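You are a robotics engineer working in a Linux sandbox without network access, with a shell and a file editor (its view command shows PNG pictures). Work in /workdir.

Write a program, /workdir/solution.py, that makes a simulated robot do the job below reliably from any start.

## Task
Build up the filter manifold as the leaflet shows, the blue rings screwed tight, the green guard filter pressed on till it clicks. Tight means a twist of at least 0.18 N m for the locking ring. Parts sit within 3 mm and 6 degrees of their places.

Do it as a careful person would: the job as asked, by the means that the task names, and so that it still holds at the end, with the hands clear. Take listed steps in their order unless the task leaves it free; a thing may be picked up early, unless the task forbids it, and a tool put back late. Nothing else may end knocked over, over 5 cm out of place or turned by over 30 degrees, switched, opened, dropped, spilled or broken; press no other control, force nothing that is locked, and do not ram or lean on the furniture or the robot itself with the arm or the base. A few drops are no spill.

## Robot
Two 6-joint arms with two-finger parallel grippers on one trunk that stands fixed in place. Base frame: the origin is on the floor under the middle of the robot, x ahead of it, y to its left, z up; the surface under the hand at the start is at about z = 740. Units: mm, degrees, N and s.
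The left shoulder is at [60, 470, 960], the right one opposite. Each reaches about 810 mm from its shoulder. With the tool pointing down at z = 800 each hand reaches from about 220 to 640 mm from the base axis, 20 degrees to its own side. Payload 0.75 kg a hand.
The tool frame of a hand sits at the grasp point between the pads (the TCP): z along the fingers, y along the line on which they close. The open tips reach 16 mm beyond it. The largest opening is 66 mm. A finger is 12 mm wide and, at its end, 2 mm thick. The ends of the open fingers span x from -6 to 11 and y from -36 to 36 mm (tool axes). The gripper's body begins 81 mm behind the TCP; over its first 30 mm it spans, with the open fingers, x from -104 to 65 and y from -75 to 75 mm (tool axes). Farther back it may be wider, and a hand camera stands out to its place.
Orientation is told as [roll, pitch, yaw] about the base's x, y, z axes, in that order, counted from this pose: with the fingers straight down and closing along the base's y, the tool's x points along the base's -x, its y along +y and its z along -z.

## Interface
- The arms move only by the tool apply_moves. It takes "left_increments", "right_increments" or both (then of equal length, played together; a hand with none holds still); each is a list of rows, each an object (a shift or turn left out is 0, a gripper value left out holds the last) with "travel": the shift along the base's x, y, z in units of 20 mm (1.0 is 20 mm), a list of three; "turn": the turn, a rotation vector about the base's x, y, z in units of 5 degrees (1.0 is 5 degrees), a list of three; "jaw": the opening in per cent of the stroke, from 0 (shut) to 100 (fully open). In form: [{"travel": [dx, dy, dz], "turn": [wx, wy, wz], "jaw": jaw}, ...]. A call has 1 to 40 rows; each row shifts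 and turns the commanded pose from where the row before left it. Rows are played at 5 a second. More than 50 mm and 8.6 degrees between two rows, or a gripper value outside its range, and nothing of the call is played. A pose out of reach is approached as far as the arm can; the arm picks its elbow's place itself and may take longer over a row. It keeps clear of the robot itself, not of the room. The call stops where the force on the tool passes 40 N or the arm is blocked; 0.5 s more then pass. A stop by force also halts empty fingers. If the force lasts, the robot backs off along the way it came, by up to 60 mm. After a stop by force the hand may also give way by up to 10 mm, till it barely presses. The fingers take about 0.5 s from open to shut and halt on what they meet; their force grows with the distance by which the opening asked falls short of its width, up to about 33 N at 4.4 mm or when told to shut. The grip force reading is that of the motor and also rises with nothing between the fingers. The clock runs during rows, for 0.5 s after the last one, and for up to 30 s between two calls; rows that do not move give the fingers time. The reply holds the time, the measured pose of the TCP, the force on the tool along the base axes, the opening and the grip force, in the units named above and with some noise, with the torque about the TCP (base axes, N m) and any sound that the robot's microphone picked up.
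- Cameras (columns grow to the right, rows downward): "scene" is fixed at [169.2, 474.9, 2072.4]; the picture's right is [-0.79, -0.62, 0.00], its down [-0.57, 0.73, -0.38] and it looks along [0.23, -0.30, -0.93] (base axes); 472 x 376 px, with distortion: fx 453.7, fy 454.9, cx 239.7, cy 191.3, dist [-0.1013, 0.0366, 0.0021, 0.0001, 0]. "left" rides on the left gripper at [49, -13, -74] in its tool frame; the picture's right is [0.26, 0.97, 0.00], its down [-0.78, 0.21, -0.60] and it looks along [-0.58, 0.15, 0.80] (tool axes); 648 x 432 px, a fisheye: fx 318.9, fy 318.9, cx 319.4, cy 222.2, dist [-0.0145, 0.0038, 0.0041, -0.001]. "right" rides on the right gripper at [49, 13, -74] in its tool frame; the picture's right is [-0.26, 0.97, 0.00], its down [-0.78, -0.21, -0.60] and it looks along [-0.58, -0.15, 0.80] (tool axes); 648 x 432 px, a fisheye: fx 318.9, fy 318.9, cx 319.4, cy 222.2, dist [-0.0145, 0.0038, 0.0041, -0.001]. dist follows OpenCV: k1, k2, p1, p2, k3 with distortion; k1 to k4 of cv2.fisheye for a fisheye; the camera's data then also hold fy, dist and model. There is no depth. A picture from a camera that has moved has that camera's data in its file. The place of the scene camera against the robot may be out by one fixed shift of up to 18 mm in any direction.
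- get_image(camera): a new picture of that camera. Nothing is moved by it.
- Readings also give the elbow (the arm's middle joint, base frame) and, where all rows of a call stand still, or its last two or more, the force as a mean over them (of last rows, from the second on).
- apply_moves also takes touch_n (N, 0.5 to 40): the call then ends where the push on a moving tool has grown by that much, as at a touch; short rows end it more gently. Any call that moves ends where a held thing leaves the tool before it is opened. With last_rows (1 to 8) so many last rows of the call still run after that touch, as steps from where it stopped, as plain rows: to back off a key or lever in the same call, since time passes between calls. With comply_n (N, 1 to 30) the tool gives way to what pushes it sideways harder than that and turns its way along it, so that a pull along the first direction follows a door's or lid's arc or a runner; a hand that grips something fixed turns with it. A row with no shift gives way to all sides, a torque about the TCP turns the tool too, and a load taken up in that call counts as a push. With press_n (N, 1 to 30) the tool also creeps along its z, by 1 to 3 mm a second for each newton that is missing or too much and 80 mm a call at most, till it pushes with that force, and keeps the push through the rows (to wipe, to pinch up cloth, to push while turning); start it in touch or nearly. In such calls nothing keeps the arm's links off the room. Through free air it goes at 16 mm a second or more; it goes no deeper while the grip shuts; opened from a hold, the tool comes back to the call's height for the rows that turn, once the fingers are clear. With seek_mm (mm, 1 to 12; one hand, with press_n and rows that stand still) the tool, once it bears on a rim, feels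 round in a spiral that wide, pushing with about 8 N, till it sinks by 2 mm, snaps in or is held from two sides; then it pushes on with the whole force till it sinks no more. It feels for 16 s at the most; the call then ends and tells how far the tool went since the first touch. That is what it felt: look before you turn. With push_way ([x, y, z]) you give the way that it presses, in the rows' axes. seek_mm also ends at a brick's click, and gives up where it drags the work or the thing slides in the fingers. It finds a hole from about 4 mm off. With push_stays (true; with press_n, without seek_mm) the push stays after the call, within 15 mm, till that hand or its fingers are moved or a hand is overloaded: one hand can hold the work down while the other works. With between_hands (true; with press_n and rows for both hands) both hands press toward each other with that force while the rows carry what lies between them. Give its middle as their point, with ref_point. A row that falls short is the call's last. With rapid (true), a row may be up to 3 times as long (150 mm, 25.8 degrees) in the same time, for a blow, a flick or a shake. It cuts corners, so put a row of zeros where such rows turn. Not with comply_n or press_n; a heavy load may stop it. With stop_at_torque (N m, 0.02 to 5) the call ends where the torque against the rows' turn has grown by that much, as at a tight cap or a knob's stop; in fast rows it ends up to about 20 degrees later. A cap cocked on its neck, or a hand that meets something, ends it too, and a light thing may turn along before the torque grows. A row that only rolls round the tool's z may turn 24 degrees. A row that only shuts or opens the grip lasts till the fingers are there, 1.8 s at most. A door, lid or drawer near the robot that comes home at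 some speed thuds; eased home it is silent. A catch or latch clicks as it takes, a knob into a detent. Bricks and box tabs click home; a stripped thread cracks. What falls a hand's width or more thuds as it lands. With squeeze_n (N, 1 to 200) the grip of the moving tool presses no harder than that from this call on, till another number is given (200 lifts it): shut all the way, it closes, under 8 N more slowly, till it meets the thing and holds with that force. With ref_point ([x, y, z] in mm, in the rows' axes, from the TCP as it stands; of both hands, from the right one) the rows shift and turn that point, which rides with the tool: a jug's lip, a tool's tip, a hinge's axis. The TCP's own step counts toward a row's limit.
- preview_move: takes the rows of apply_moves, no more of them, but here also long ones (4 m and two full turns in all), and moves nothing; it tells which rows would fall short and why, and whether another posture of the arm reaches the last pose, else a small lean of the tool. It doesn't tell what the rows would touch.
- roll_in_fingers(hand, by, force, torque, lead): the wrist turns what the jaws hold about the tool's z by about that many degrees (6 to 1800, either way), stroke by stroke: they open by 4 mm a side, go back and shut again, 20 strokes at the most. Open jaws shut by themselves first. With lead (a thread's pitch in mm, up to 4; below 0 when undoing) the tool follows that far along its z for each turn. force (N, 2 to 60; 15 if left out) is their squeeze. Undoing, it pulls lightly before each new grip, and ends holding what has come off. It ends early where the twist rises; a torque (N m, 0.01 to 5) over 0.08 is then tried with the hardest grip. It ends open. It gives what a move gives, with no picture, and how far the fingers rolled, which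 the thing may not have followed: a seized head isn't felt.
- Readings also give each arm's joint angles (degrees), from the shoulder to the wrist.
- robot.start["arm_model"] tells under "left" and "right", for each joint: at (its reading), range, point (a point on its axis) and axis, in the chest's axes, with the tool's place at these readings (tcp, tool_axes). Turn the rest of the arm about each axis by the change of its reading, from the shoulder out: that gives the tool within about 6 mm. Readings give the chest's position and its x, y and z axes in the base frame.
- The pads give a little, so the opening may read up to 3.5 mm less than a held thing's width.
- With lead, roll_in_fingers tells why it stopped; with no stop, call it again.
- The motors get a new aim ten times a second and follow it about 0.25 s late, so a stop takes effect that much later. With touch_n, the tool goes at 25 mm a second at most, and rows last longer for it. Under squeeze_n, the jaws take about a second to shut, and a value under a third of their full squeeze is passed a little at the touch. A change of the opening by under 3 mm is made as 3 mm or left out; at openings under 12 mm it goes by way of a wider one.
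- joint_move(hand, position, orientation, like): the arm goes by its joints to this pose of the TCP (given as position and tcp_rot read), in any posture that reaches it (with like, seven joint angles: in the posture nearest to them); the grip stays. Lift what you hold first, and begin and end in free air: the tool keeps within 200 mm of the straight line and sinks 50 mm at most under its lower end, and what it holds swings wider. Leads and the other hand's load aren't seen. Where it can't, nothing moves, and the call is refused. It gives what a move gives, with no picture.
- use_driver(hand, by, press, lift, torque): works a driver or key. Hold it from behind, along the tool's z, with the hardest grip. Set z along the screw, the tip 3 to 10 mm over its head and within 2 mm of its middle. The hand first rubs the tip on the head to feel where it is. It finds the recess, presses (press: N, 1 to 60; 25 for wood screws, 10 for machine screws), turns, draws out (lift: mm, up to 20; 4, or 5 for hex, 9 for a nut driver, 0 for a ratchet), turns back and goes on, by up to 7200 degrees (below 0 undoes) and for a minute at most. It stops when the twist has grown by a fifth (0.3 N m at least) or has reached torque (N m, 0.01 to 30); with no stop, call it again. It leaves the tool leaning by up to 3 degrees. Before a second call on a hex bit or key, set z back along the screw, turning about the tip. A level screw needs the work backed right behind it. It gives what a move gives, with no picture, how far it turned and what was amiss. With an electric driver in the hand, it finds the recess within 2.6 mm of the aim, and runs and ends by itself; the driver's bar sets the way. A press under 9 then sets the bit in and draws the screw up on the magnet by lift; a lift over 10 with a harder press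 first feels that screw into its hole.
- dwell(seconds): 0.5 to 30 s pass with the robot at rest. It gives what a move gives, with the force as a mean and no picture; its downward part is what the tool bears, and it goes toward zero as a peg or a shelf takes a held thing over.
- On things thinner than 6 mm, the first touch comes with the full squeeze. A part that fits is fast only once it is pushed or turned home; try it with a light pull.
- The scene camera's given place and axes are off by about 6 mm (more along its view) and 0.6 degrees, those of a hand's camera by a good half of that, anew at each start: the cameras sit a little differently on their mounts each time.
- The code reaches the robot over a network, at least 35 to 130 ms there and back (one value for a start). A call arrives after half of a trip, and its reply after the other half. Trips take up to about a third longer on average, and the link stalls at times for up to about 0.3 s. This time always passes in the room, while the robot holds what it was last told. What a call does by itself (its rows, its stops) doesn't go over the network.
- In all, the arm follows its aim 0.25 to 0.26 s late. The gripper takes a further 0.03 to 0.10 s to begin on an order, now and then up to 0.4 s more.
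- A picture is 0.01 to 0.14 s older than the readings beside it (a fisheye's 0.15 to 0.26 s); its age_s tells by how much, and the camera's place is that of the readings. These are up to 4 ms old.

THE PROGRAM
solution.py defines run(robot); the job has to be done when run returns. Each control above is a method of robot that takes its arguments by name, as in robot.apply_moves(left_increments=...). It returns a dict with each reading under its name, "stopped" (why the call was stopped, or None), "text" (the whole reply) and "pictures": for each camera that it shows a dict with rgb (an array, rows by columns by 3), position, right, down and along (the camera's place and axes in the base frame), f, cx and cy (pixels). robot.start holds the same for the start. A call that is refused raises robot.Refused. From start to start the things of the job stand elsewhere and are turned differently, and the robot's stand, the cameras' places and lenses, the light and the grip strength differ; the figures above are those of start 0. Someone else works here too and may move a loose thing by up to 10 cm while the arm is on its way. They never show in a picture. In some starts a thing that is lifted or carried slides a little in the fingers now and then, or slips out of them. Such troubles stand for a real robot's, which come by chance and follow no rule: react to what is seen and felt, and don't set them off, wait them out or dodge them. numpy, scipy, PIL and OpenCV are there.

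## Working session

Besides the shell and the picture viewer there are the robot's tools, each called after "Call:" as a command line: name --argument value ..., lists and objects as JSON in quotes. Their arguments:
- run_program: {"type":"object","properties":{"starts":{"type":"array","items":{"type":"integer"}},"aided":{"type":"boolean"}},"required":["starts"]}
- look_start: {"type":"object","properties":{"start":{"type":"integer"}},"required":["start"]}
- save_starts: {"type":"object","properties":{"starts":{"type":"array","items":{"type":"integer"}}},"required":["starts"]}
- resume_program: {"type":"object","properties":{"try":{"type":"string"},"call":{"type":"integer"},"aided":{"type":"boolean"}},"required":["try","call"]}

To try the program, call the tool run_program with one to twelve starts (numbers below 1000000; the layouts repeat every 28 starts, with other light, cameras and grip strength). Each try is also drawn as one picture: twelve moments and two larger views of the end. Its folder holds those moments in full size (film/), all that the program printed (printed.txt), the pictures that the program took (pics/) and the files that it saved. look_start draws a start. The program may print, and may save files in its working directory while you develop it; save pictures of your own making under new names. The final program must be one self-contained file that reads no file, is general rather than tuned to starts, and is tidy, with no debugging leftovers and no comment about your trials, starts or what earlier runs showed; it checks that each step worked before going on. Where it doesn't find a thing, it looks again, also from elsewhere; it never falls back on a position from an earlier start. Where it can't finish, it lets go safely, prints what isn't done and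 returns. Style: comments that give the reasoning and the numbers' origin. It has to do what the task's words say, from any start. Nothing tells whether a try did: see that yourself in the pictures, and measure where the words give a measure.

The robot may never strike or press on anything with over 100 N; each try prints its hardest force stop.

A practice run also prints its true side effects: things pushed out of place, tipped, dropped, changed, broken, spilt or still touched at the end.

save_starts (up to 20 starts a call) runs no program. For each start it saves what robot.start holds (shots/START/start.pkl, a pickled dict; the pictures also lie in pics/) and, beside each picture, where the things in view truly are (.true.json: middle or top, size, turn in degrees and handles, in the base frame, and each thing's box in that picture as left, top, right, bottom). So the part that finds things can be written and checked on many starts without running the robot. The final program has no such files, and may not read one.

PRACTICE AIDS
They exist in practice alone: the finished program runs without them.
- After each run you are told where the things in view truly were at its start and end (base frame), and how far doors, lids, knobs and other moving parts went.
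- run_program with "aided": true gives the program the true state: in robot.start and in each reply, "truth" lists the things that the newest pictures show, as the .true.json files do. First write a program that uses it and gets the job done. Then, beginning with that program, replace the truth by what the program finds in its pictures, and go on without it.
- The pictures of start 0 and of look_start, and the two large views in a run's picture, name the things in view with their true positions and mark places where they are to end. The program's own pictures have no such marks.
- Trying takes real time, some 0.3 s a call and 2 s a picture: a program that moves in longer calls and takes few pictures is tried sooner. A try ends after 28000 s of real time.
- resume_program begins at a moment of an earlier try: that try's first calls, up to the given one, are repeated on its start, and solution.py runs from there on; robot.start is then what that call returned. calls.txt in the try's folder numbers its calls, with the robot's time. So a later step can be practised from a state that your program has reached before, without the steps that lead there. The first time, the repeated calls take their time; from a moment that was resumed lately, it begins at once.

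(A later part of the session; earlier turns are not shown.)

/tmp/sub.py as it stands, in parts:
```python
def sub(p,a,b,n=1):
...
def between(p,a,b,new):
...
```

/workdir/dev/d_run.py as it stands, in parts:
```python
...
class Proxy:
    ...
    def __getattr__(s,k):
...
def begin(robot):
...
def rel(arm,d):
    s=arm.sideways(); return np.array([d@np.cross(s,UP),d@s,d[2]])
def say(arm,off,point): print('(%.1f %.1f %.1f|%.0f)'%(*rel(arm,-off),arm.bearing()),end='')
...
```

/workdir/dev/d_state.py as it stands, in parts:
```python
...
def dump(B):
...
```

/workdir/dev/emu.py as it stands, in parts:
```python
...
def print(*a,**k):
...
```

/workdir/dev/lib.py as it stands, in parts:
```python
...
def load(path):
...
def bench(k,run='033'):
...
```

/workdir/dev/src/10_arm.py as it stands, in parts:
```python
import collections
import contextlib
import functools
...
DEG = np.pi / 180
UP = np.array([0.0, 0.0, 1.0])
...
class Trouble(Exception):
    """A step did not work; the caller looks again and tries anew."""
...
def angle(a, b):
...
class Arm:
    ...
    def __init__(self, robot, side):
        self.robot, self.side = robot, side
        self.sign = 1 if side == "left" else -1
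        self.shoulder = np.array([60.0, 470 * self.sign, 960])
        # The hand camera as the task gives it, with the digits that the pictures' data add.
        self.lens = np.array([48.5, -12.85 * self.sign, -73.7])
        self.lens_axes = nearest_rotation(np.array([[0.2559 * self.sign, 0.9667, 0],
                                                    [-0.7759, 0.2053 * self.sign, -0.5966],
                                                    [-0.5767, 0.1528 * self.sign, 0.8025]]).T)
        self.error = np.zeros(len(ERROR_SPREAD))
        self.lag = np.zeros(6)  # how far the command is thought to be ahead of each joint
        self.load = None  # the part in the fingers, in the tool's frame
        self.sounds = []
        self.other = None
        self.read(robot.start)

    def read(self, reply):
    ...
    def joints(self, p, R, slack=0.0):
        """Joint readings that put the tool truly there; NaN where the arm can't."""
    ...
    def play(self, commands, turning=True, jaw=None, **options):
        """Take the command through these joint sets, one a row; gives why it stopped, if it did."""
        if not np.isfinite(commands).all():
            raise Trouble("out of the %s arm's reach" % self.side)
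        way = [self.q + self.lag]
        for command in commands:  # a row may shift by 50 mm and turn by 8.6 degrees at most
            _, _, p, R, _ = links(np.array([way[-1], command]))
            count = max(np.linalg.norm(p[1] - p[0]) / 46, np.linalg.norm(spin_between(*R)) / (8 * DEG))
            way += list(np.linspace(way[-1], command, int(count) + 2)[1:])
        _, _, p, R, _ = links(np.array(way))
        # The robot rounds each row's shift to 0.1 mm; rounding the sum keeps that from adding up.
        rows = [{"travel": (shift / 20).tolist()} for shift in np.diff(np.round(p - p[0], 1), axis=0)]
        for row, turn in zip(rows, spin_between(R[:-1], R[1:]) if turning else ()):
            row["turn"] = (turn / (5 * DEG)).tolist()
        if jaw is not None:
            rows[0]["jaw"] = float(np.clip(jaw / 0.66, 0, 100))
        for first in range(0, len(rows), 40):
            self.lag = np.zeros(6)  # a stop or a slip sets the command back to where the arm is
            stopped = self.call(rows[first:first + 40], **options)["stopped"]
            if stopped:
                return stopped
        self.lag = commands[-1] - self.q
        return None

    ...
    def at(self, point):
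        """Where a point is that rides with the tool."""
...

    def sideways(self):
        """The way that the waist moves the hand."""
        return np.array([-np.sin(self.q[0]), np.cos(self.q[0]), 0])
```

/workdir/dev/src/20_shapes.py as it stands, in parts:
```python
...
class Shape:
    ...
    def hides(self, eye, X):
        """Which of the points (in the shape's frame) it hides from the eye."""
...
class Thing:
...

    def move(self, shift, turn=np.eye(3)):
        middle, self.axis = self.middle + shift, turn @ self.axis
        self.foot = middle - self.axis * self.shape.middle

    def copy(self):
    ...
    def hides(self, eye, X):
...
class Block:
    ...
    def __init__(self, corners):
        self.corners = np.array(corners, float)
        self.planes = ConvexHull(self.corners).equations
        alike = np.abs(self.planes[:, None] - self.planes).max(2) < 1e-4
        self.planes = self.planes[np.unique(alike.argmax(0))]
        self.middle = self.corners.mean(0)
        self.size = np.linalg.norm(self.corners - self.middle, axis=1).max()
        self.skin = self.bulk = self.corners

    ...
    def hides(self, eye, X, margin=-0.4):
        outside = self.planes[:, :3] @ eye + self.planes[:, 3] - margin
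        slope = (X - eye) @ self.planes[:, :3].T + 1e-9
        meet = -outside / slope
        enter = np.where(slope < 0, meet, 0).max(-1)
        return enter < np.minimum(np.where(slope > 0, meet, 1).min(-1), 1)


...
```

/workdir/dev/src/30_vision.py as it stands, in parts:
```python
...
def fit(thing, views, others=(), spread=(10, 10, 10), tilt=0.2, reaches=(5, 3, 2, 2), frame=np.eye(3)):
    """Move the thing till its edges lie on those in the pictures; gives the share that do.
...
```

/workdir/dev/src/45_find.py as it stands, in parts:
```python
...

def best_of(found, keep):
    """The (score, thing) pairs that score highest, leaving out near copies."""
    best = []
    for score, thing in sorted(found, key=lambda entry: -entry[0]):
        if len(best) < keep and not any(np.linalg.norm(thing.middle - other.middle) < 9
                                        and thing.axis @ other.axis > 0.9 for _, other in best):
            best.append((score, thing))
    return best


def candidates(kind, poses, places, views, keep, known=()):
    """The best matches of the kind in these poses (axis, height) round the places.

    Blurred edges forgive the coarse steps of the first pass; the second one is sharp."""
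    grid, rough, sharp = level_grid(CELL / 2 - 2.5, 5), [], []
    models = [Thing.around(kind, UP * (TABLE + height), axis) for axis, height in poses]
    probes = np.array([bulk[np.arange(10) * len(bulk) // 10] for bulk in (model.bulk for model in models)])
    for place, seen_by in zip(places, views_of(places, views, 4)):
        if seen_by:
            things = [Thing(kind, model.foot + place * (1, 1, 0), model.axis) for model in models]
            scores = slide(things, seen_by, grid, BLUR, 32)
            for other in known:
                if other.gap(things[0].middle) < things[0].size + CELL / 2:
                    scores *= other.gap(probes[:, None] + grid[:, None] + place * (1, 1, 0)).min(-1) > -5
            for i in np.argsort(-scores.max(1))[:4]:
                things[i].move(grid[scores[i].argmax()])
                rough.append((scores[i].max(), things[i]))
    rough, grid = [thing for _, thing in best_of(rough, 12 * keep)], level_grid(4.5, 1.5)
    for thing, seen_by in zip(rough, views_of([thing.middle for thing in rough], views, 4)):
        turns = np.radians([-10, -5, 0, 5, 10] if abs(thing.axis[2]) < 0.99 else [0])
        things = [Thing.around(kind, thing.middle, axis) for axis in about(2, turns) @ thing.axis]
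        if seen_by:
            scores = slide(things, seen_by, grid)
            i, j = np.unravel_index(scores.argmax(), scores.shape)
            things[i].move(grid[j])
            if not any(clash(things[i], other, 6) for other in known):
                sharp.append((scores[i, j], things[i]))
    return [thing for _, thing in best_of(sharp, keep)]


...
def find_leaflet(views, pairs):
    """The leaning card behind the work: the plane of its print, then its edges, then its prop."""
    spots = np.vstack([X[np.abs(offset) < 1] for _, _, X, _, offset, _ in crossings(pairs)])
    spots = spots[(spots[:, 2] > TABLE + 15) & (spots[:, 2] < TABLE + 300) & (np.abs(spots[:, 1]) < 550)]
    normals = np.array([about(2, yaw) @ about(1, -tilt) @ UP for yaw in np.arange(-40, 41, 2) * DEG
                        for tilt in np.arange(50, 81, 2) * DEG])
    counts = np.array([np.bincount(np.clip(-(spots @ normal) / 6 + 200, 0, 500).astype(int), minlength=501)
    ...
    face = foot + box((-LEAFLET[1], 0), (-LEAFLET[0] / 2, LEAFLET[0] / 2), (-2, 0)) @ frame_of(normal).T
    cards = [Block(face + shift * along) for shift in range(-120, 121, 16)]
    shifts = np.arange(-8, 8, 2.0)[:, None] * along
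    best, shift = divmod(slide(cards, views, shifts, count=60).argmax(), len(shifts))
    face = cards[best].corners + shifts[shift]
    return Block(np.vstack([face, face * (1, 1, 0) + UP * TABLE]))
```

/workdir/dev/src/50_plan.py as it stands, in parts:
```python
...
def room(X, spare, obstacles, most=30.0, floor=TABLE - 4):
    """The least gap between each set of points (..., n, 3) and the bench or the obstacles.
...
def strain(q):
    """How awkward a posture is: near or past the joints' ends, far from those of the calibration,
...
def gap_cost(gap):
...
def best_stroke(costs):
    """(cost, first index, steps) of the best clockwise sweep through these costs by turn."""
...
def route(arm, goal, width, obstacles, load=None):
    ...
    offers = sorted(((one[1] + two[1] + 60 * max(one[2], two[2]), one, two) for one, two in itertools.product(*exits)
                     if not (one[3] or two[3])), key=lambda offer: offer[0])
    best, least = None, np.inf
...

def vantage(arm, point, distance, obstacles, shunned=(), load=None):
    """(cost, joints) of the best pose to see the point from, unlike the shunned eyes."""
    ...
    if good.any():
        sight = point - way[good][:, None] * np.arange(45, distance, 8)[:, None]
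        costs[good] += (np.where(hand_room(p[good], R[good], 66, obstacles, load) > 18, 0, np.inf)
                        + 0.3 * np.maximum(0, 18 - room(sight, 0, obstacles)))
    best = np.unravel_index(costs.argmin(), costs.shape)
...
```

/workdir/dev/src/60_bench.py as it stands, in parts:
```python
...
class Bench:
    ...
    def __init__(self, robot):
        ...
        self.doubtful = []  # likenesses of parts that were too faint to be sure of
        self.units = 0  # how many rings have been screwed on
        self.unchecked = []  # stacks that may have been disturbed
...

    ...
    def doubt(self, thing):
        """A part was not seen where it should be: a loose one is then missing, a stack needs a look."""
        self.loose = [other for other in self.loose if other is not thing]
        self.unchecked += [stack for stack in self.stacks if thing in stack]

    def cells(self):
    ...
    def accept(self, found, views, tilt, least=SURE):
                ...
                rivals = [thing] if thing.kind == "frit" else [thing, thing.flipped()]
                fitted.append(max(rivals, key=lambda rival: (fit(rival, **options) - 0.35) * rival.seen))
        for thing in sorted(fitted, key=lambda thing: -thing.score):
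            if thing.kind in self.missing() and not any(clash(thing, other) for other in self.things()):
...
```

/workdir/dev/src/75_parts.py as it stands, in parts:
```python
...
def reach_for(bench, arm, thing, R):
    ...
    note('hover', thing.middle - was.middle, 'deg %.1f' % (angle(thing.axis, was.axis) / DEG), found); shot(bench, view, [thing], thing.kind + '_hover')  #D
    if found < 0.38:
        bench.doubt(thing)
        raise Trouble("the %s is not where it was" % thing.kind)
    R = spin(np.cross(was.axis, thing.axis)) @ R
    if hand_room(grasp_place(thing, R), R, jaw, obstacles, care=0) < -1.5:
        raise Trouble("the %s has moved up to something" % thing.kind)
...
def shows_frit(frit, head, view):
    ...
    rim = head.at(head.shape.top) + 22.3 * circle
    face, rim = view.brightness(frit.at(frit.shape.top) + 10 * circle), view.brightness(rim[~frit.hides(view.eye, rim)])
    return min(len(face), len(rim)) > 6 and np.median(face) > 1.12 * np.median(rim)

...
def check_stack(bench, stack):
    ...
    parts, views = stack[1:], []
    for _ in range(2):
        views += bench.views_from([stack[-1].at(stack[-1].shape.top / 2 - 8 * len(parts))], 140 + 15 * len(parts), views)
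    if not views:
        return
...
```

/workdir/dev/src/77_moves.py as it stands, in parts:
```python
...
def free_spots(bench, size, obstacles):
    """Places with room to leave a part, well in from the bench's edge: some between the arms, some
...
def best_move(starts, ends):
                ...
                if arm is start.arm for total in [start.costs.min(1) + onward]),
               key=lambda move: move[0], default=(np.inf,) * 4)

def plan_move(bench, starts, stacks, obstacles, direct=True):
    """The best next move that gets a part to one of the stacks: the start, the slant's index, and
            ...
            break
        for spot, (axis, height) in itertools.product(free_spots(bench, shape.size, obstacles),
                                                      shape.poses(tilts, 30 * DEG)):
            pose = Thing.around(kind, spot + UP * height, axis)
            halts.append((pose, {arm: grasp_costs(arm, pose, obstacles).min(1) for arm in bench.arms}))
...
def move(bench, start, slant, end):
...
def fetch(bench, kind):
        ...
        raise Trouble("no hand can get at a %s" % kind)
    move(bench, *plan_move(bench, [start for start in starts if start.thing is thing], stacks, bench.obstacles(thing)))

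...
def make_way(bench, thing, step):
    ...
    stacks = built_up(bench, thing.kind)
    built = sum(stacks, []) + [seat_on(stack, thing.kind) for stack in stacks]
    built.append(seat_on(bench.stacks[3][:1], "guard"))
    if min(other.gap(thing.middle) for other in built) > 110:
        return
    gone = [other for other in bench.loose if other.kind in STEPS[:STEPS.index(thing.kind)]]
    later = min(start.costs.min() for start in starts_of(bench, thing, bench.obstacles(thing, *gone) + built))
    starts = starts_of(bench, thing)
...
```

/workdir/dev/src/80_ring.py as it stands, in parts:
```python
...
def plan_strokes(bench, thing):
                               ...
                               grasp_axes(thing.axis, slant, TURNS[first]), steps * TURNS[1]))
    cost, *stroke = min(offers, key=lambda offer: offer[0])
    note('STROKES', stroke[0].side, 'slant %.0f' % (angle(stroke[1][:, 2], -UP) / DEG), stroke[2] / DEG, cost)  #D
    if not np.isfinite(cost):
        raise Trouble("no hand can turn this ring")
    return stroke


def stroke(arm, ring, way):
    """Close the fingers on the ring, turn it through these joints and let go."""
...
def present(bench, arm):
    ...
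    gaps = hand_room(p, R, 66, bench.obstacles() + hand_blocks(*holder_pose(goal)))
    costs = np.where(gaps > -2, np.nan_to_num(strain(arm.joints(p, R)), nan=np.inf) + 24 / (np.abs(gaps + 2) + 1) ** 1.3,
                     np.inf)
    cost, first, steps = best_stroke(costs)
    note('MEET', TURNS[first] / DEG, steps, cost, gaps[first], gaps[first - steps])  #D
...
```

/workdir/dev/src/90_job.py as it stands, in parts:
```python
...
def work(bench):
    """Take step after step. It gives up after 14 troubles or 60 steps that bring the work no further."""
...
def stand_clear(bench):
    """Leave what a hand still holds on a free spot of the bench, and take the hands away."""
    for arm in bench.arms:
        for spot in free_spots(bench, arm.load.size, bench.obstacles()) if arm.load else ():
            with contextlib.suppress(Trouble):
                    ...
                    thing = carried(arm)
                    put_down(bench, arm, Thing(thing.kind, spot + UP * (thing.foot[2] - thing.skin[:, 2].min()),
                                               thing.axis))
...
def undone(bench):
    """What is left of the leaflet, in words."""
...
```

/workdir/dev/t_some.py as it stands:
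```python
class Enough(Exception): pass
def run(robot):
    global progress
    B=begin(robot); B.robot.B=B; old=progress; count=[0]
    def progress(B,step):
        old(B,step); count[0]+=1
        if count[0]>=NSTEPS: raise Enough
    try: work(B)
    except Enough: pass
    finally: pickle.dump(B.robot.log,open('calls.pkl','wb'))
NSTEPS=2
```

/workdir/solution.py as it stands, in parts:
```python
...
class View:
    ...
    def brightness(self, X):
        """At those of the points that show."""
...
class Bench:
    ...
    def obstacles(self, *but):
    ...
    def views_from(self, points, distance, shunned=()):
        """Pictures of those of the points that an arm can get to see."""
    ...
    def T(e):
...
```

```bash
cd /workdir/dev; cat > /tmp/x.py <<'E'
exec(open('/tmp/sub.py').read())
between('45_find.py','def best_of(found, keep):','def candidates(','''def alike(a, b):
    return a.kind == b.kind and np.linalg.norm(a.middle - b.middle) < 9 and a.axis @ b.axis > 0.9


def best_of(found, keep):
    """The (score, thing) pairs that score highest, leaving out near copies."""
    best = []
    for score, thing in sorted(found, key=lambda entry: -entry[0]):
        if len(best) < keep and not any(alike(thing, other) for _, other in best):
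            best.append((score, thing))
    return best


''')
sub('60_bench.py','''        self.units = 0  # how''','''        self.refuted = []  # loose parts that a close look failed to show where they were thought to be
        self.units = 0  # how''')
sub('60_bench.py','''        self.loose = [other for other in self.loose if other is not thing]
        self.unchecked +=''','''        self.loose = [other for other in self.loose if other is not thing]
        self.refuted.append(thing.copy())
        self.unchecked +=''')
sub('60_bench.py','''                fitted.append(max(rivals, key=lambda rival: (fit(rival, **options) - 0.35) * rival.seen))
''','''                rivals.sort(key=lambda rival: (0.35 - fit(rival, **options)) * rival.seen)
                # A likeness that has misled twice would do so for ever.
                fitted += [rival for rival in rivals if sum(alike(rival, other) for other in self.refuted) < 2][:1]
''')
sub('75_parts.py','''    if found < 0.38:
        bench.doubt(thing)
        raise Trouble("the %s is not where it was" % thing.kind)
''','''    if found < 0.38:
        thing.foot, thing.axis = was.foot, was.axis
        bench.doubt(thing)
        raise Trouble("the %s is not where it was" % thing.kind)
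''')
E
python3 /tmp/x.py; sed -i 's/^NSTEPS=.*/NSTEPS=5/' t_some.py; python3 build.py t_some.py ../runs/048_start83/ck_496.pkl
```

```text
call 496
```

Call:
resume_program --try "048_start83" --call 496

```text
start 83: the program ran to its end; ended at 826 s after 103 calls; force stops 0; side effects: none; picture: runs/049_start83/film.png
truly, at the start (base frame, mm): rubber bung middle [490.0, 320.0, 754.0], turned -158.0 degrees; filter head middle [606.0, 122.0, 773.0], turned 165.0 degrees; frit disc middle [414.0, 115.0, 757.0], turned -90.0 degrees; filter funnel middle [590.0, -9.0, 771.0], turned -31.0 degrees; funnel lid middle [391.0, -120.0, 752.0], turned 164.0 degrees; rubber bung middle [605.0, 197.0, 754.0], turned -14.0 degrees; filter head middle [597.0, 298.0, 773.0], turned -34.0 degrees; frit disc middle [414.0, 45.0, 757.0], turned -90.0 degrees; filter funnel middle [578.0, -256.0, 771.0], turned 178.0 degrees; funnel lid middle [424.0, -340.0, 752.0], turned -79.0 degrees; rubber bung middle [424.0, 203.0, 754.0], turned 133.0 degrees; filter head middle [624.0, 418.0, 773.0], turned -96.0 degrees; frit disc middle [414.0, -25.0, 757.0], turned -90.0 degrees; filter funnel middle [554.0, -334.0, 771.0], turned -1.0 degrees; funnel lid middle [533.0, -156.0, 752.0], turned -100.0 degrees; locking ring middle [731.0, 309.0, 748.0], turned 110.0 degrees
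truly, at the end (base frame, mm): rubber bung middle [539.0, 145.0, 800.0], turned -167.0 degrees; filter head middle [539.0, -55.0, 817.0], turned 173.0 degrees; frit disc middle [538.0, 44.0, 850.0], turned -75.0 degrees; filter funnel middle [538.0, -55.0, 881.0], turned -75.0 degrees; funnel lid middle [391.0, -120.0, 752.0], turned 164.0 degrees; rubber bung middle [539.0, -55.0, 800.0], turned -47.0 degrees; filter head middle [538.0, 44.0, 817.0], turned -69.0 degrees; frit disc middle [539.0, 145.0, 850.0], turned -69.0 degrees; filter funnel middle [578.0, -256.0, 771.0], turned 178.0 degrees; funnel lid middle [424.0, -340.0, 752.0], turned -79.0 degrees; rubber bung middle [539.0, 44.0, 800.0], turned 151.0 degrees; filter head middle [538.0, 145.0, 817.0], turned -123.0 degrees; frit disc middle [539.0, -55.0, 850.0], turned -106.0 degrees; filter funnel middle [538.0, 44.0, 881.0], turned -76.0 degrees; funnel lid middle [533.0, -156.0, 752.0], turned -100.0 degrees; locking ring middle [731.0, 309.0, 748.0], turned 110.0 degrees
eg 4.0 0.65 20 2
 sight bung [0.1 0.  0.1] deg 0.0 0.66 17
PLACED head [-0.1 -0.4  0.6] deg 0.7 0.71 309 2
 sight head [ 0.5 -0.6  0.6] deg 0.9 0.74 362
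PLACED frit [ 0.  -0.1 -0.2] deg 2.0 0.89 142 2
== DONE check_stack call 506 t 708.8 cpu 4
PLAN frit left [524.6  40.6 852.1] slant 30 cost 6.6 level 0 [541.1  43.6 739.5]
hover [ 0.3 -0.2 -0.5] deg 0.8 0.70
(-5.5 0.6 13.0|0)(-1.2 0.5 3.6|-1)(0.6 0.3 2.0|1)(0.2 0.3 2.0|-2)(-0.1 0.3 2.1|-2)(-0.0 0.3 2.1|-1)(0.0 0.3 2.2|-1)(0.1 0.3 2.2|-2)(0.2 0.3 2.3|-1)(0.6 0.3 3.1|0)(1.1 0.5 2.1|-1)(0.8 0.7 1.9|-1)(0.5 0.7 1.7|-3)(0.6 0.6 1.8|-3)shut [-0.5  2.4  2.7] 34.30
inspect [1.3 0.1 0.3] deg 3.4 0.71 w 34.30
inspect [ 1.4 -0.1  0.9] deg 1.0 0.64 w 34.30
 sight head [-1.1  0.2 -0.1] deg 1.1 0.62 202
(-0.4 -0.3 14.2|-0)(1.3 -0.7 2.0|-0)(0.2 -0.5 1.6|-4)(0.2 -0.5 1.7|-5)(0.2 -0.5 1.7|-5)(-0.1 -0.4 1.2|-5) > sight head [ 0.6 -0.8  0.2] deg 1.3 0.76 136
PLACED frit [-0.   0.4  0.3] deg 2.3 0.81 72 1
== DONE take_off call 539 t 746.8 cpu 5
PLAN funnel right [ 614.2 -179.2  771.2] slant 30 cost 1.6 [540.  -56.2 741. ]
hover [-0.1 -0.3  0.2] deg 0.7 0.63
(-4.7 -3.1 9.7|0)(-1.4 -1.4 3.0|0)(0.4 -0.2 3.8|-2)(0.1 0.1 2.1|0)(0.1 0.1 2.1|-0)(0.2 0.0 2.1|-0)(0.4 0.1 2.1|0)(0.4 0.1 2.0|-1)(0.5 0.1 2.0|-0)(0.4 0.2 1.9|-0)(0.6 -0.1 1.5|0)shut [ 1.  -0.4  1.9] 41.60
inspect [1.8 0.2 0.4] deg 0.3 0.63 w 41.60
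 route [ 0.  0.  0. -2. -2. 77.] cost 77
inspect [ 1.7  0.2 -0. ] deg 0.2 0.67 w 41.60
 sight head [ 2.4  0.7 -0.9] deg 0.3 0.39 53
(1.4 -0.5 15.0|-3)(0.6 -1.1 6.2|-2)(-0.3 -1.2 3.0|-2)(-0.4 -1.0 2.8|-2)(0.2 -1.0 2.8|-3)(0.0 -0.4 2.8|-1)(-0.7 -0.3 -0.8|0) >(-0.7 -0.3 5.2|0)(-0.2 -0.5 3.4|-1)(1.1 -0.8 1.5|0)(1.1 -0.7 1.6|-0)(0.8 -0.8 1.6|-1) sight head [ 1.  -0.8 -0. ] deg 0.1 0.61 55
PLACED funnel [-0.9 -0.6  0.1] deg 0.5 0.69 222 1
== DONE fetch funnel call 575 t 791.8 cpu 7
PLAN funnel right [ 555.1 -336.5  771.1] slant 45 cost 10.3 [541.1  43.6 739.5]
hover [-0.4  0.5  0.2] deg 0.4 0.54
(1.1 -3.8 11.6|1)(0.4 -1.0 5.8|-0)(0.2 0.2 1.4|-0)shut [1.8 0.9 1.9] 41.60
inspect [1.4 0.5 0.3] deg 0.2 0.68 w 41.60
 route [ 10. -34.  35. -10. -14. 169.] cost 220
inspect [1.9 0.  0.1] deg 0.7 0.75 w 41.60
 sight head [ 0.1 -0.6  0.5] deg 0.5 0.61 37
(-0.3 -0.1 11.1|-7)(-0.7 -0.7 2.4|-6)(-0.1 -0.3 2.8|-5)(-1.0 0.2 -0.6|-6)(-0.2 0.1 -0.3|-5) >(-0.2 0.1 5.7|-5)(-0.5 0.4 1.8|-4)(-0.4 0.1 2.1|-4)(0.4 0.2 1.9|-3) sight head [0.2 0.1 1.2] deg 0.6 0.71 51
PLACED funnel [ 0.5  1.  -1.3] deg 1.2 0.56 202 1
== DONE fetch funnel call 599 t 826.2 cpu 9
```

```bash
cd /workdir/dev; ls; cat > lint.py <<'E'
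import ast,sys,collections,builtins,re
src=open(sys.argv[1]).read(); T=ast.parse(src)
loads=collections.Counter(n.id for n in ast.walk(T) if isinstance(n,ast.Name) and isinstance(n.ctx,ast.Load))
attrs=collections.Counter(n.attr for n in ast.walk(T) if isinstance(n,ast.Attribute) and isinstance(n.ctx,ast.Load))
top=set()
for n in T.body:
    if isinstance(n,(ast.FunctionDef,ast.ClassDef)): top.add(n.name)
    elif isinstance(n,ast.Assign): top|={m.id for t in n.targets for m in ast.walk(t) if isinstance(m,ast.Name)}
    elif isinstance(n,(ast.Import,ast.ImportFrom)): top|={(a.asname or a.name).split('.')[0] for a in n.names}
print('unused top',[n for n in top if not loads[n]])
print('unused methods',[f.name for c in T.body if isinstance(c,ast.ClassDef) for f in c.body if isinstance(f,ast.FunctionDef) and not attrs[f.name] and not f.name.startswith('__')])
print('unused attrs',{n.attr for n in ast.walk(T) if isinstance(n,ast.Attribute) and isinstance(n.ctx,ast.Store) and not attrs[n.attr]})
fs=[f for n in T.body for f in ([n] if isinstance(n,ast.FunctionDef) else n.body if isinstance(n,ast.ClassDef) else []) if isinstance(f,ast.FunctionDef)]
for f in fs:
    st={n.id for n in ast.walk(f) if isinstance(n,ast.Name) and isinstance(n.ctx,ast.Store)}|{a.arg for a in ast.walk(f) if isinstance(a,ast.arg)}|{n.name for n in ast.walk(f) if isinstance(n,(ast.FunctionDef,ast.ExceptHandler)) and n is not f}
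    ld={n.id for n in ast.walk(f) if isinstance(n,ast.Name) and isinstance(n.ctx,ast.Load)}
    u=st-ld-{'_','self','cls',None}; und=ld-st-top-set(dir(builtins))
    if u or und: print(f.name,'unused',u,'UNDEFINED',und)
    if st&top: print(f.name,'shadows',st&top)
    # optional parameters never given
    calls=[c for c in ast.walk(T) if isinstance(c,ast.Call) and getattr(c.func,'id',getattr(c.func,'attr',None))==f.name]
    names=[a.arg for a in f.args.args if a.arg not in('self','cls')]
    for a in names[len(names)-len(f.args.defaults):] if f.args.defaults else []:
        if calls and not any(len(c.args)>names.index(a) or any(k.arg in(a,None) for k in c.keywords) or any(isinstance(x,ast.Starred) for x in c.args) for c in calls): print(f.name,'never given',a)
print('long',[i+1 for i,l in enumerate(src.split('\n')) if len(l)>120], 'lines',src.count('\n'))
print([l for l in src.split('\n') if 'print(' in l])
E
python3 build.py final; python3 lint.py ../solution.py; cat src/40_calib.py
```

```text
ba2.pkl
base0.py
build.py
calls.py
d_run.py
d_state.py
emu.py
fing.py
ident.py
kin0.py
lib.py
off.py
plot.py
pr.py
sm.py
src
t_a.py
t_id.py
t_job.py
t_move.py
t_seek.py
t_some.py
t_survey.py
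t_x.py
vs.py
x_common.py
unused top ['run']
unused methods ['sideways']
unused attrs set()
play shadows {'shift'}
__init__ never given faint
__init__ never given soft
__init__ never given axis
move shadows {'shift'}
__init__ shadows {'alike'}
move shadows {'shift'}
hides shadows {'enter'}
place_camera shadows {'mount', 'misfit'}
find_leaflet shadows {'shift'}
vantage shadows {'sight'}
vantage never given load
best_move shadows {'move'}
plan_move shadows {'spot'}
make_way shadows {'built'}
plan_strokes shadows {'stroke'}
stand_clear shadows {'spot'}
long [1613, 1953, 2219] lines 2434
['            print("trying again:", trouble)', '            print("trying again:", trouble)', '            print("%s broke off: %r" % (part.__name__, error))', '    print("not done: " + ", ".join(undone(bench)) if undone(bench) else "the manifold is built up")']
# ----------------------------------------------------------------------------- calibration

def place_camera(arm, views):
    """Find where the camera truly sits, from the open fingers' outline in its pictures."""
    grey = np.median([view.smooth.max(2) for view in views], 0)  # the room fades, the fingers stay
    rows, columns = grey.shape
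    dark = grey < (np.percentile(grey[rows // 2:], 25) + np.median(grey[:rows // 4, 150:-150])) / 2
    solid = np.zeros(grey.shape, np.uint8)
    cv2.drawContours(solid, cv2.findContours(np.vstack([dark, np.ones((1, columns))]).astype(np.uint8),
                                             cv2.RETR_TREE, cv2.CHAIN_APPROX_NONE)[0], -1, 1, 1)
    solid |= dark
    light = cv2.connectedComponents(1 - solid)[1]
    outside = (light == light[rows // 6, columns // 2]).astype(np.uint8)
    gap = (cv2.distanceTransform(outside, cv2.DIST_L2, 5) - 0.5) * outside - (
        cv2.distanceTransform(1 - outside, cv2.DIST_L2, 5) - 0.5) * (1 - outside)
    (z0, a0, b0, in0, out0), (z1, a1, b1, in1, out1) = FINGER[:2]
    tip, half = np.array([a0, in0, z0]), views[0].width / 2
    edge = np.vstack([np.linspace(tip, (a1, in1, z1), 40)[2:29], np.linspace(tip, (b0, in0, z0), 9)[2:7],
                      np.linspace((b0, out0, z0), (b1, out1, z1), 40)[1:22]]) + (0, half, 0)
    edge, view, error = np.vstack([edge, edge * (1, -1, 1)]), views[0], arm.error.copy()
    lens = slice(LENS_SHIFT.start, LENS_TURN.stop)

    def misfit(mount):
        error[lens] = mount * ERROR_SPREAD[lens]
        view.eye, view.axes = arm.camera(view.q, error)
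        p, R = view.tool
        return np.r_[map_coordinates(gap, view.project(p + edge @ R.T).T[::-1], order=1, mode="nearest"),
                     0.7 * mount]

    mount = np.zeros(6)
    for scale in (20, 4, 1):
        mount = least_squares(misfit, mount, lambda m: np.stack(
            [(misfit(m + d) - misfit(m - d)) / 0.1 for d in np.eye(6) * 0.05], 1),
            loss="cauchy", f_scale=scale).x
    arm.error[lens] = mount * ERROR_SPREAD[lens]
    arm.expected = arm.error.copy()
    for view in views:
        view.place()


def adjust(views, sightings, scale, level=0.3):
    """One step of fitting the arms' errors and the things' places to the sightings.

    A sighting is (view, owner, points, px per mm, offsets, trust), the points being those of a
    thing or on another view's sight lines; offsets well beyond `scale` px count little. The things
    stand on the bench within `level` mm, which ties the frame to the bench."""
    arms = list(dict.fromkeys(view.arm for view in views))
    things = list(dict.fromkeys(s[1] for s in sightings if isinstance(s[1], Thing)))
    count = len(ERROR_SPREAD)
    sizes = [count] * len(arms) + [6] * len(views) + [3] * len(things)
    index = dict(zip(arms + views + things, np.split(np.arange(sum(sizes)), np.cumsum(sizes))))
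    H, g = np.zeros((sum(sizes),) * 2), np.zeros(sum(sizes))

    def expect(owner, departure, spread):
        H[index[owner], index[owner]] += 1 / spread ** 2
        g[index[owner]] -= departure / spread ** 2

    sway = {}
    for arm in arms:
        spread = ERROR_SPREAD.copy()
        spread[LENS_SHIFT] = 0.4  # known from the fingers
        expect(arm, arm.error - arm.expected, spread)
        mine = [view for view in views if view.arm is arm]
        q = np.array([view.q for view in mine])
        eye, axes = arm.camera(q)
        changed = [arm.camera(q, arm.error + d) for d in np.eye(count) * 1e-4]
        sway.update(zip(mine, np.stack([np.c_[e - eye, spin_between(axes, a)] for e, a in changed], -1) / 1e-4))
    for view in views:
        expect(view, view.slack, np.r_[[0.25] * 3, [0.06 * DEG] * 3])
    for thing in things:
        off = thing.foot[2] - TABLE
        expect(thing, off * UP, np.array([100, 100, level + off ** 2 / (10 * level)]))
    for view, owner, X, slope, offset, trust in sightings:
        A = np.zeros((len(X), len(g)))
        for mover, sign in ((view, -1), (owner, 1)):
            if isinstance(mover, View):
                A[:, index[mover]] = sign * np.c_[slope, np.cross(X - mover.eye, slope)]
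                A[:, index[mover.arm]] += A[:, index[mover]] @ sway[mover]
            else:
                A[:, index[mover]] = slope
        w = trust / (1 + (offset / scale) ** 2) ** 2 * min(1, 20 / len(X)) / max(0.4, scale / 3) ** 2
        H += A.T @ (A * w[:, None])
        g += A.T @ (w * offset)
    step = np.linalg.solve(H, g)
    for arm in arms:
        arm.error += step[index[arm]]
    for view in views:
        view.slack += step[index[view]]
        view.place()
    for thing in things:
        thing.foot += step[index[thing]]


def group(items, places, radius):
    """Gather the items whose places lie together; the fullest groups come first."""
    places, left, groups = np.array(places), np.arange(len(items)), []
    while len(left):
        near = np.linalg.norm(places[left, None] - places[left], axis=2) < radius
        best = near[near.sum(1).argmax()]
        groups.append([items[i] for i in left[best]])
        left = left[~best]
    return groups


def common_spots(views):
    """Pixels of the same spots (print, screws, corners) in two views, for all pairs of views."""
    sift, found, pairs = cv2.SIFT_create(700, contrastThreshold=0.025), [], []
    for view in views:
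        points, marks = sift.detectAndCompute(cv2.cvtColor(view.rgb, cv2.COLOR_RGB2GRAY),
                                              cv2.erode(view.free, np.ones((7, 7))))
        if len(points) > 10:
            # This detector reports its points a quarter of a pixel too far right and down.
            found.append((view, np.array([point.pt for point in points]) - 0.25, unit(np.sqrt(marks))))
    for (first, pixels1, marks1), (second, pixels2, marks2) in itertools.combinations(found, 2):
        unlike = 1 - marks1 @ marks2.T
        best, (least, runner_up) = unlike.argmin(1), np.partition(unlike, 1, axis=1)[:, :2].T
        good = (least < 0.65 * runner_up) & (unlike.argmin(0)[best] == np.arange(len(best)))
        if good.sum() >= 4:
            pairs.append((first, second, pixels1[good], pixels2[best[good]]))
    return pairs


def crossings(pairs):
    """Where the sight lines of common spots pass each other, as sightings."""
    sightings = []
    for first, second, pixels1, pixels2 in pairs:
        a, b, base = first.rays(pixels1), second.rays(pixels2), second.eye - first.eye
        normal = np.cross(a, b)
        square = (normal ** 2).sum(1) + 1e-9
        far1, far2 = (np.cross(base, b) * normal).sum(1) / square, (np.cross(base, a) * normal).sum(1) / square
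        good = (np.minimum(far1, far2) > 80) & (np.maximum(far1, far2) < 700) & (square > 0.15 ** 2)
        if good.any():
            slope = (unit(normal) * first.focal[0] / np.hypot(far1, far2)[:, None])[good]
            sightings.append((first, second, (first.eye + a * far1[:, None])[good], slope, -slope @ base,
                              np.ones(good.sum())))
    return sightings


def calibrate_roughly(arms, views, pairs):
    """Bring the views into line by the coloured parts, which are told apart without calibration."""
    blobs = [(view, kind, pixel) for view in views for kind in COLOURS
             for pixel, place, size, whole in view.blobs(kind)
             if whole and 0.75 < size < 1.6 and np.linalg.norm(place - view.eye) < 520]
    # Each arm first agrees with itself, its errors being alike from view to view; then both.
    rounds = [([arm], radius) for arm in arms for radius in (30, 22, 14)]
    for chosen, radius in rounds + [(arms, radius) for radius in (42, 25, 12, 8, 6)]:
        marks = []
        for kind in COLOURS:
            items = [(view, pixel, view.on_level(pixel, TABLE + SHAPES[kind].middle))
                     for view, name, pixel in blobs if name == kind and view.arm in chosen]
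            for members in group(items, [item[2] for item in items], radius):
                thing = Thing(kind, np.mean([item[2] for item in members], 0) - UP * SHAPES[kind].middle)
                marks += [(view, thing, pixel) for view, pixel, _ in members if len(members) > 1]
        for scale in (radius, radius / 2, radius / 3):
            adjust([view for view in views if view.arm in chosen],
                   [(view, thing, np.array([thing.middle] * 2), view.slopes(thing.middle[None])[0],
                     pixel - view.project(thing.middle), np.ones(2)) for view, thing, pixel in marks]
                   + crossings([pair for pair in pairs if pair[0].arm in chosen and pair[1].arm in chosen]),
                   scale, level=2.0)


def calibrate_finely(views, pairs, marks, others):
    """Fit the arms' errors to the edges of things that stand upright on the bench."""
    for reach in (4, 3, 2, 2):
        sightings = []
        for view, thing in itertools.product(views, marks):
            matched = np.linalg.norm(thing.middle - view.eye) < 520 and view.match(thing, others, reach)
            if matched:
                sightings.append((view, thing, *matched))
        adjust(views, sightings + crossings(pairs), 0.45 * reach)
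```

```bash
cd /workdir/dev; cat > /tmp/x.py <<'E'
exec(open('/tmp/sub.py').read())
import re
between('10_arm.py','''
    def sideways(self):''',None,'')
p='/workdir/dev/d_run.py'; s=open(p).read(); s=s.replace("s=arm.sideways();","s=np.array([-np.sin(arm.q[0]),np.cos(arm.q[0]),0]);"); open(p,'w').write(s)
sub('10_arm.py','''import collections
''','''"""Builds up the filter manifold: guard filter, bungs, heads, frits, funnels, locking rings, lids.

The arms read their own place some millimetres and degrees wrong, and the parts have about one
millimetre of play. So the program first calibrates both arms from a look round with the hand
cameras, and finds the parts by fitting their outlines to the edges in those pictures. Each part
is then measured again before it is taken, in the fingers together with its seat, and after it
has been let go. What is done next is always chosen from what is known of the bench (`next_step`),
so a part that has been moved, has slipped or sits askew is just looked for and fitted anew.

Units are mm, radians and N; places are in the base frame unless another is named.
"""
import collections
''')
sub('10_arm.py','''        self.lag = np.zeros(6)  # how far the command is thought''','''        self.expected = self.error.copy()  # what is known of these before the parts are looked at
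        self.lag = np.zeros(6)  # how far the command is thought''')
sub('10_arm.py','''(shift / 20).tolist()} for shift in''','''(step / 20).tolist()} for step in''')
sub('20_shapes.py','''    def move(self, shift, turn=np.eye(3)):
        middle, self.axis = self.middle + shift,''','''    def move(self, way, turn=np.eye(3)):
        middle, self.axis = self.middle + way,''')
sub('20_shapes.py','''    def move(self, shift, turn=np.eye(3)):
        self.__init__(self.middle + shift +''','''    def move(self, way, turn=np.eye(3)):
        self.__init__(self.middle + way +''')
sub('20_shapes.py','alike = np.abs','same = np.abs'); sub('20_shapes.py','alike.argmax','same.argmax')
sub('20_shapes.py','enter = np.where','entry = np.where'); sub('20_shapes.py','return enter <','return entry <')
p='/workdir/dev/src/40_calib.py'; s=open(p).read(); s=re.sub(r'\bmount\b','pose',s); s=re.sub(r'\bmisfit\b','misses',s); open(p,'w').write(s)
sub('45_find.py','face + shift * along) for shift in','face + offset * along) for offset in'); sub('45_find.py','best, shift = divmod','best, nearest = divmod'); sub('45_find.py','shifts[shift]','shifts[nearest]')
sub('50_plan.py','shunned=(), load=None):','shunned):'); sub('50_plan.py','66, obstacles, load) > 18','66, obstacles) > 18'); sub('50_plan.py','sight = point','line = point'); sub('50_plan.py','room(sight,','room(line,')
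sub('77_moves.py','key=lambda move: move[0]','key=lambda offer: offer[0]')
sub('77_moves.py','''for spot, (axis, height) in itertools.product(free_spots(bench, shape.size, obstacles),
                                                      shape''','''for place, (axis, height) in itertools.product(free_spots(bench, shape.size, obstacles),
                                                       shape'''); sub('77_moves.py','kind, spot + UP','kind, place + UP')
sub('77_moves.py','    built = sum(stacks','    fitted = sum(stacks'); sub('77_moves.py','built.append(','fitted.append('); sub('77_moves.py','for other in built)','for other in fitted)'); sub('77_moves.py','*gone) + built)','*gone) + fitted)')
sub('80_ring.py','cost, *stroke = min','cost, *best = min'); sub('80_ring.py',"stroke[0].side, 'slant %.0f' % (angle(stroke[1][:, 2], -UP) / DEG), stroke[2]","best[0].side, 'slant %.0f' % (angle(best[1][:, 2], -UP) / DEG), best[2]"); sub('80_ring.py','    return stroke\n','    return best\n')
sub('90_job.py','for spot in free_spots','for place in free_spots'); sub('90_job.py','thing.kind, spot + UP','thing.kind, place + UP')
sub('75_parts.py','''    face, rim = view.brightness(frit.at(frit.shape.top) + 10 * circle), view.brightness(rim[~frit.hides(view.eye, rim)])
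''','''    rim = view.brightness(rim[~frit.hides(view.eye, rim)])
    face = view.brightness(frit.at(frit.shape.top) + 10 * circle)
''')
sub('75_parts.py','''    for _ in range(2):
        views += bench.views_from([stack[-1].at(stack[-1].shape.top / 2 - 8 * len(parts))], 140 + 15 * len(parts), views)
''','''    centre = stack[-1].at(stack[-1].shape.top / 2 - 8 * len(parts))
    for _ in range(2):
        views += bench.views_from([centre], 140 + 15 * len(parts), views)
''')
sub('77_moves.py','''    move(bench, *plan_move(bench, [start for start in starts if start.thing is thing], stacks, bench.obstacles(thing)))''','''    starts = [start for start in starts if start.thing is thing]
    move(bench, *plan_move(bench, starts, stacks, bench.obstacles(thing)))''')
sub('80_ring.py','''    costs = np.where(gaps > -2, np.nan_to_num(strain(arm.joints(p, R)), nan=np.inf) + 24 / (np.abs(gaps + 2) + 1) ** 1.3,
                     np.inf)
    cost, first, steps = best_stroke(costs)''','''    cost, first, steps = best_stroke(np.nan_to_num(strain(arm.joints(p, R)), nan=np.inf) + gap_cost(gaps + 2.5))''')
E
python3 /tmp/x.py; python3 build.py final; python3 lint.py ../solution.py; cat > /tmp/t.py <<'E'
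import glob,pickle,numpy as np
for d in sorted(glob.glob('/workdir/runs/0[34]*_start*')):
    try: L=pickle.load(open(d+'/calls.pkl','rb'))
    except Exception: continue
    for i,(n,k,kw,r) in enumerate(L):
        if r.get('stopped') and 'left the tool' in r['stopped']:
            side='left' if 'left hand' in r['stopped'] else 'right'
            j=i-1
            while j>0 and not('squeeze_n' in L[j][2] and L[j][2].get(side+'_increments',[{}])[0].get('jaw')==0): j-=1
            print(d[-12:],n,'since grip %.1f s'%(r['time']-L[j][3]['time']),'calls',i-j,'w',L[j][3][side+'_gripper_width'],L[j][3][side+'_position'],r[side+'_position'],r['stopped'][:30])
E
python3 /tmp/t.py
```

```text
unused top ['run']
unused methods []
unused attrs set()
__init__ never given faint
__init__ never given soft
__init__ never given axis
long [1621] lines 2443
['            print("trying again:", trouble)', '            print("trying again:", trouble)', '            print("%s broke off: %r" % (part.__name__, error))', '    print("not done: " + ", ".join(undone(bench)) if undone(bench) else "the manifold is built up")']
/042_start47 917 since grip 62.2 s calls 44 w 57.8 [438.1, -56.9, 866.1] [384.1, -122.6, 892.7] stopped in row 3 (right hand):
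/044_start66 256 since grip 4.5 s calls 3 w 49.0 [446.7, -184.0, 799.7] [450.5, -163.6, 933.4] stopped in row 4 (right hand):
/047_start77 309 since grip 7.8 s calls 3 w 48.9 [346.0, 279.7, 770.1] [414.3, 155.2, 949.5] stopped in row 20 (left hand):
/047_start79 79 since grip 2.3 s calls 1 w 49.0 [475.6, 208.6, 794.8] [474.1, 209.7, 836.7] stopped in row 7 (left hand): 
/048_start83 491 since grip 10.6 s calls 7 w 34.3 [412.8, 114.9, 769.1] [536.0, 46.1, 871.4] stopped in row 2 (left hand): 
```

```bash
cd /workdir/dev; cat > t_drop.py <<'E'
def run(robot):
    B=begin(robot); B.robot.B=B; P=B.robot; rng=np.random.default_rng(SEED); plan=dict(DROPS); state={'at':None,'load':None}
    plain=Proxy.__getattr__(P,'apply_moves')
    def moves(**kw):
        side='left' if 'left_increments' in kw else 'right'; arm=B.arms[side=='right']; rows=kw[side+'_increments']
        if arm.load is not None and arm.load is not state['load']:
            state['load']=arm.load; state['at']=None
            if plan.get(arm.load.kind,0)>0 and rng.random()<CHANCE: state['at']=P.t+rng.uniform(1.5,10)
        if arm.load is not None and state['at'] is not None and P.t+.2*len(rows)+.5>state['at']:
            k=int(np.clip((state['at']-P.t)/.2,0,len(rows)-1)); rows=[dict(r) for r in rows[:k+2]]; rows[k]['jaw']=float(min(100,(arm.width+14)/.66)); state['at']=None; plan[arm.load.kind]-=1
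            plain(**{side+'_increments':rows}); r=plain(**{side+'_increments':[{'jaw':0}]}); r['stopped']='test'
            print('\nDROP',arm.load.kind,r[side+'_position'],r.get('heard'),'call',P.n); return r
        return plain(**kw)
    P.apply_moves=moves
    try: work(B); stand_clear(B)
    finally: pickle.dump(B.robot.log,open('calls.pkl','wb'))
    print(' '*2100); print('END',undone(B),B.robot.t)
SEED,CHANCE,DROPS=1,.7,{'frit':3,'funnel':2,'ring':2,'unit':1,'lid':2}
E
grep -n "DONE" ../runs/048_start80/printed.txt | head -12;  grep -n "DONE fetch head" ../runs/048_start{81,82,91,101}/printed.txt
```

```text
1:== DONE survey  call 51 t 92.4 cpu 22
13:== DONE make_way call 84 t 139.9 cpu 26
30:== DONE fetch guard call 110 t 173.9 cpu 32
42:== DONE fetch bung call 146 t 220.8 cpu 34
54:== DONE fetch bung call 186 t 267.8 cpu 36
66:== DONE fetch bung call 227 t 317.9 cpu 38
77:== DONE fetch head call 255 t 352.6 cpu 40
89:== DONE fetch head call 282 t 383.8 cpu 41
101:== DONE fetch head call 309 t 417.1 cpu 43
111:== DONE fetch frit call 332 t 444.5 cpu 45
121:== DONE fetch frit call 364 t 485.9 cpu 47
131:== DONE fetch frit call 385 t 516.9 cpu 48
../runs/048_start81/printed.txt:81:== DONE fetch head call 267 t 380.7 cpu 47
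../runs/048_start81/printed.txt:92:== DONE fetch head call 294 t 415.8 cpu 49
../runs/048_start81/printed.txt:101:== DONE fetch head call 316 t 459.4 cpu 61
../runs/048_start81/printed.txt:113:== DONE fetch head call 341 t 496.0 cpu 62
../runs/048_start82/printed.txt:69:== DONE fetch head call 227 t 335.2 cpu 37
../runs/048_start82/printed.txt:79:== DONE fetch head call 257 t 369.7 cpu 38
../runs/048_start82/printed.txt:90:== DONE fetch head call 282 t 402.5 cpu 40
../runs/048_start91/printed.txt:76:== DONE fetch head call 253 t 375.4 cpu 56
../runs/048_start91/printed.txt:88:== DONE fetch head call 279 t 409.6 cpu 58
../runs/048_start91/printed.txt:100:== DONE fetch head call 309 t 448.1 cpu 60
../runs/048_start91/printed.txt:116:== DONE fetch head call 343 t 527.6 cpu 80
../runs/048_start91/printed.txt:127:== DONE fetch head call 369 t 566.8 cpu 81
../runs/048_start101/printed.txt:75:== DONE fetch head call 253 t 367.0 cpu 44
../runs/048_start101/printed.txt:85:== DONE fetch head call 289 t 405.0 cpu 45
../runs/048_start101/printed.txt:96:== DONE fetch head call 319 t 439.6 cpu 47
```

```bash
cd /workdir/dev; python3 build.py t_drop.py ../runs/048_start80/ck_309.pkl
```

```text
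call 309
```

Call:
resume_program --try "048_start80" --call 309

```text
start 80: the program ran to its end; ended at 2897 s after 1417 calls; force stops 0; side effects: mf funnel2 on the floor; picture: runs/050_start80/film.png
truly, at the start (base frame, mm): rubber bung middle [318.0, 277.0, 754.0], turned -67.0 degrees; filter head middle [501.0, 268.0, 773.0], turned -80.0 degrees; frit disc middle [314.0, 115.0, 757.0], turned -90.0 degrees; filter funnel middle [632.0, 29.0, 771.0], turned -16.0 degrees; funnel lid middle [472.0, -16.0, 752.0], turned -61.0 degrees; rubber bung middle [328.0, 197.0, 754.0], turned -66.0 degrees; filter head middle [404.0, 100.0, 773.0], turned 40.0 degrees; frit disc middle [314.0, 45.0, 757.0], turned -90.0 degrees; filter funnel middle [418.0, -338.0, 771.0], turned -28.0 degrees; funnel lid middle [626.0, -164.0, 752.0], turned -121.0 degrees; rubber bung middle [586.0, 396.0, 754.0], turned 2.0 degrees; frit disc middle [314.0, -25.0, 757.0], turned -90.0 degrees; filter funnel middle [543.0, -360.0, 771.0], turned -8.0 degrees; funnel lid middle [375.0, -193.0, 752.0], turned -58.0 degrees; locking ring middle [422.0, 513.0, 748.0], turned -161.0 degrees; locking ring middle [413.0, 271.0, 748.0], turned -96.0 degrees
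truly, at the end (base frame, mm): rubber bung middle [439.0, -56.0, 800.0], turned -15.0 degrees; filter head middle [438.0, 46.0, 817.0], turned -76.0 degrees; filter funnel middle [439.0, -56.0, 881.0], turned -159.0 degrees; funnel lid middle [502.0, -43.0, 753.0], turned -16.0 degrees; rubber bung middle [438.0, 46.0, 800.0], turned -90.0 degrees; filter head middle [439.0, -56.0, 817.0], turned -62.0 degrees; filter funnel middle [439.0, 46.0, 881.0], turned -148.0 degrees; funnel lid middle [439.0, 46.0, 916.0], turned -105.0 degrees; rubber bung middle [439.0, 146.0, 800.0], turned -76.0 degrees; filter head middle [439.0, 145.0, 817.0], turned -124.0 degrees; frit disc middle [439.0, 145.0, 850.0], turned -70.0 degrees; filter funnel middle [80.0, -503.0, 31.0], turned 160.0 degrees; funnel lid middle [439.0, -56.0, 916.0], turned -88.0 degrees; locking ring middle [439.0, -56.0, 850.0], turned 97.0 degrees; locking ring middle [438.0, 46.0, 850.0], turned -42.0 degrees; locking ring middle [563.0, -69.0, 748.0], turned -176.0 degrees
  0.  0.  0.] cost 40
 route [  0.  -3. 201.  -0.   0.  40.] cost 242
 route [ 0. -0. 40.  0. -0.  0.] cost 40
 route [-2.  2. 72.  0.  0.  0.] cost 73
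 route [ 2.  0. 69.  3.  1. 48.] cost 715
 route [ 2.  1. 48.  0.  0.  0.] cost 65
hunted [funnel]
== DONE hunt call 1725 t 2887.1 cpu 234
                                                                                                                                                                                                                                                                                                                                                                                                                                                                                                                                                                                                                                                                                                                                                                                                                                                                                                                                                                                                                                                                                                                                                                                                                                                                                                                                                                                                                                                                                                                                                                                                                                                                                                                                                                                                                                                                                                                                                                                                                                                                                                                                                                                    
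END ['1 funnel(s) not fitted', '1 ring(s) not fitted', '1 lid(s) not fitted', '1 ring(s) not tight'] 2897.0
```

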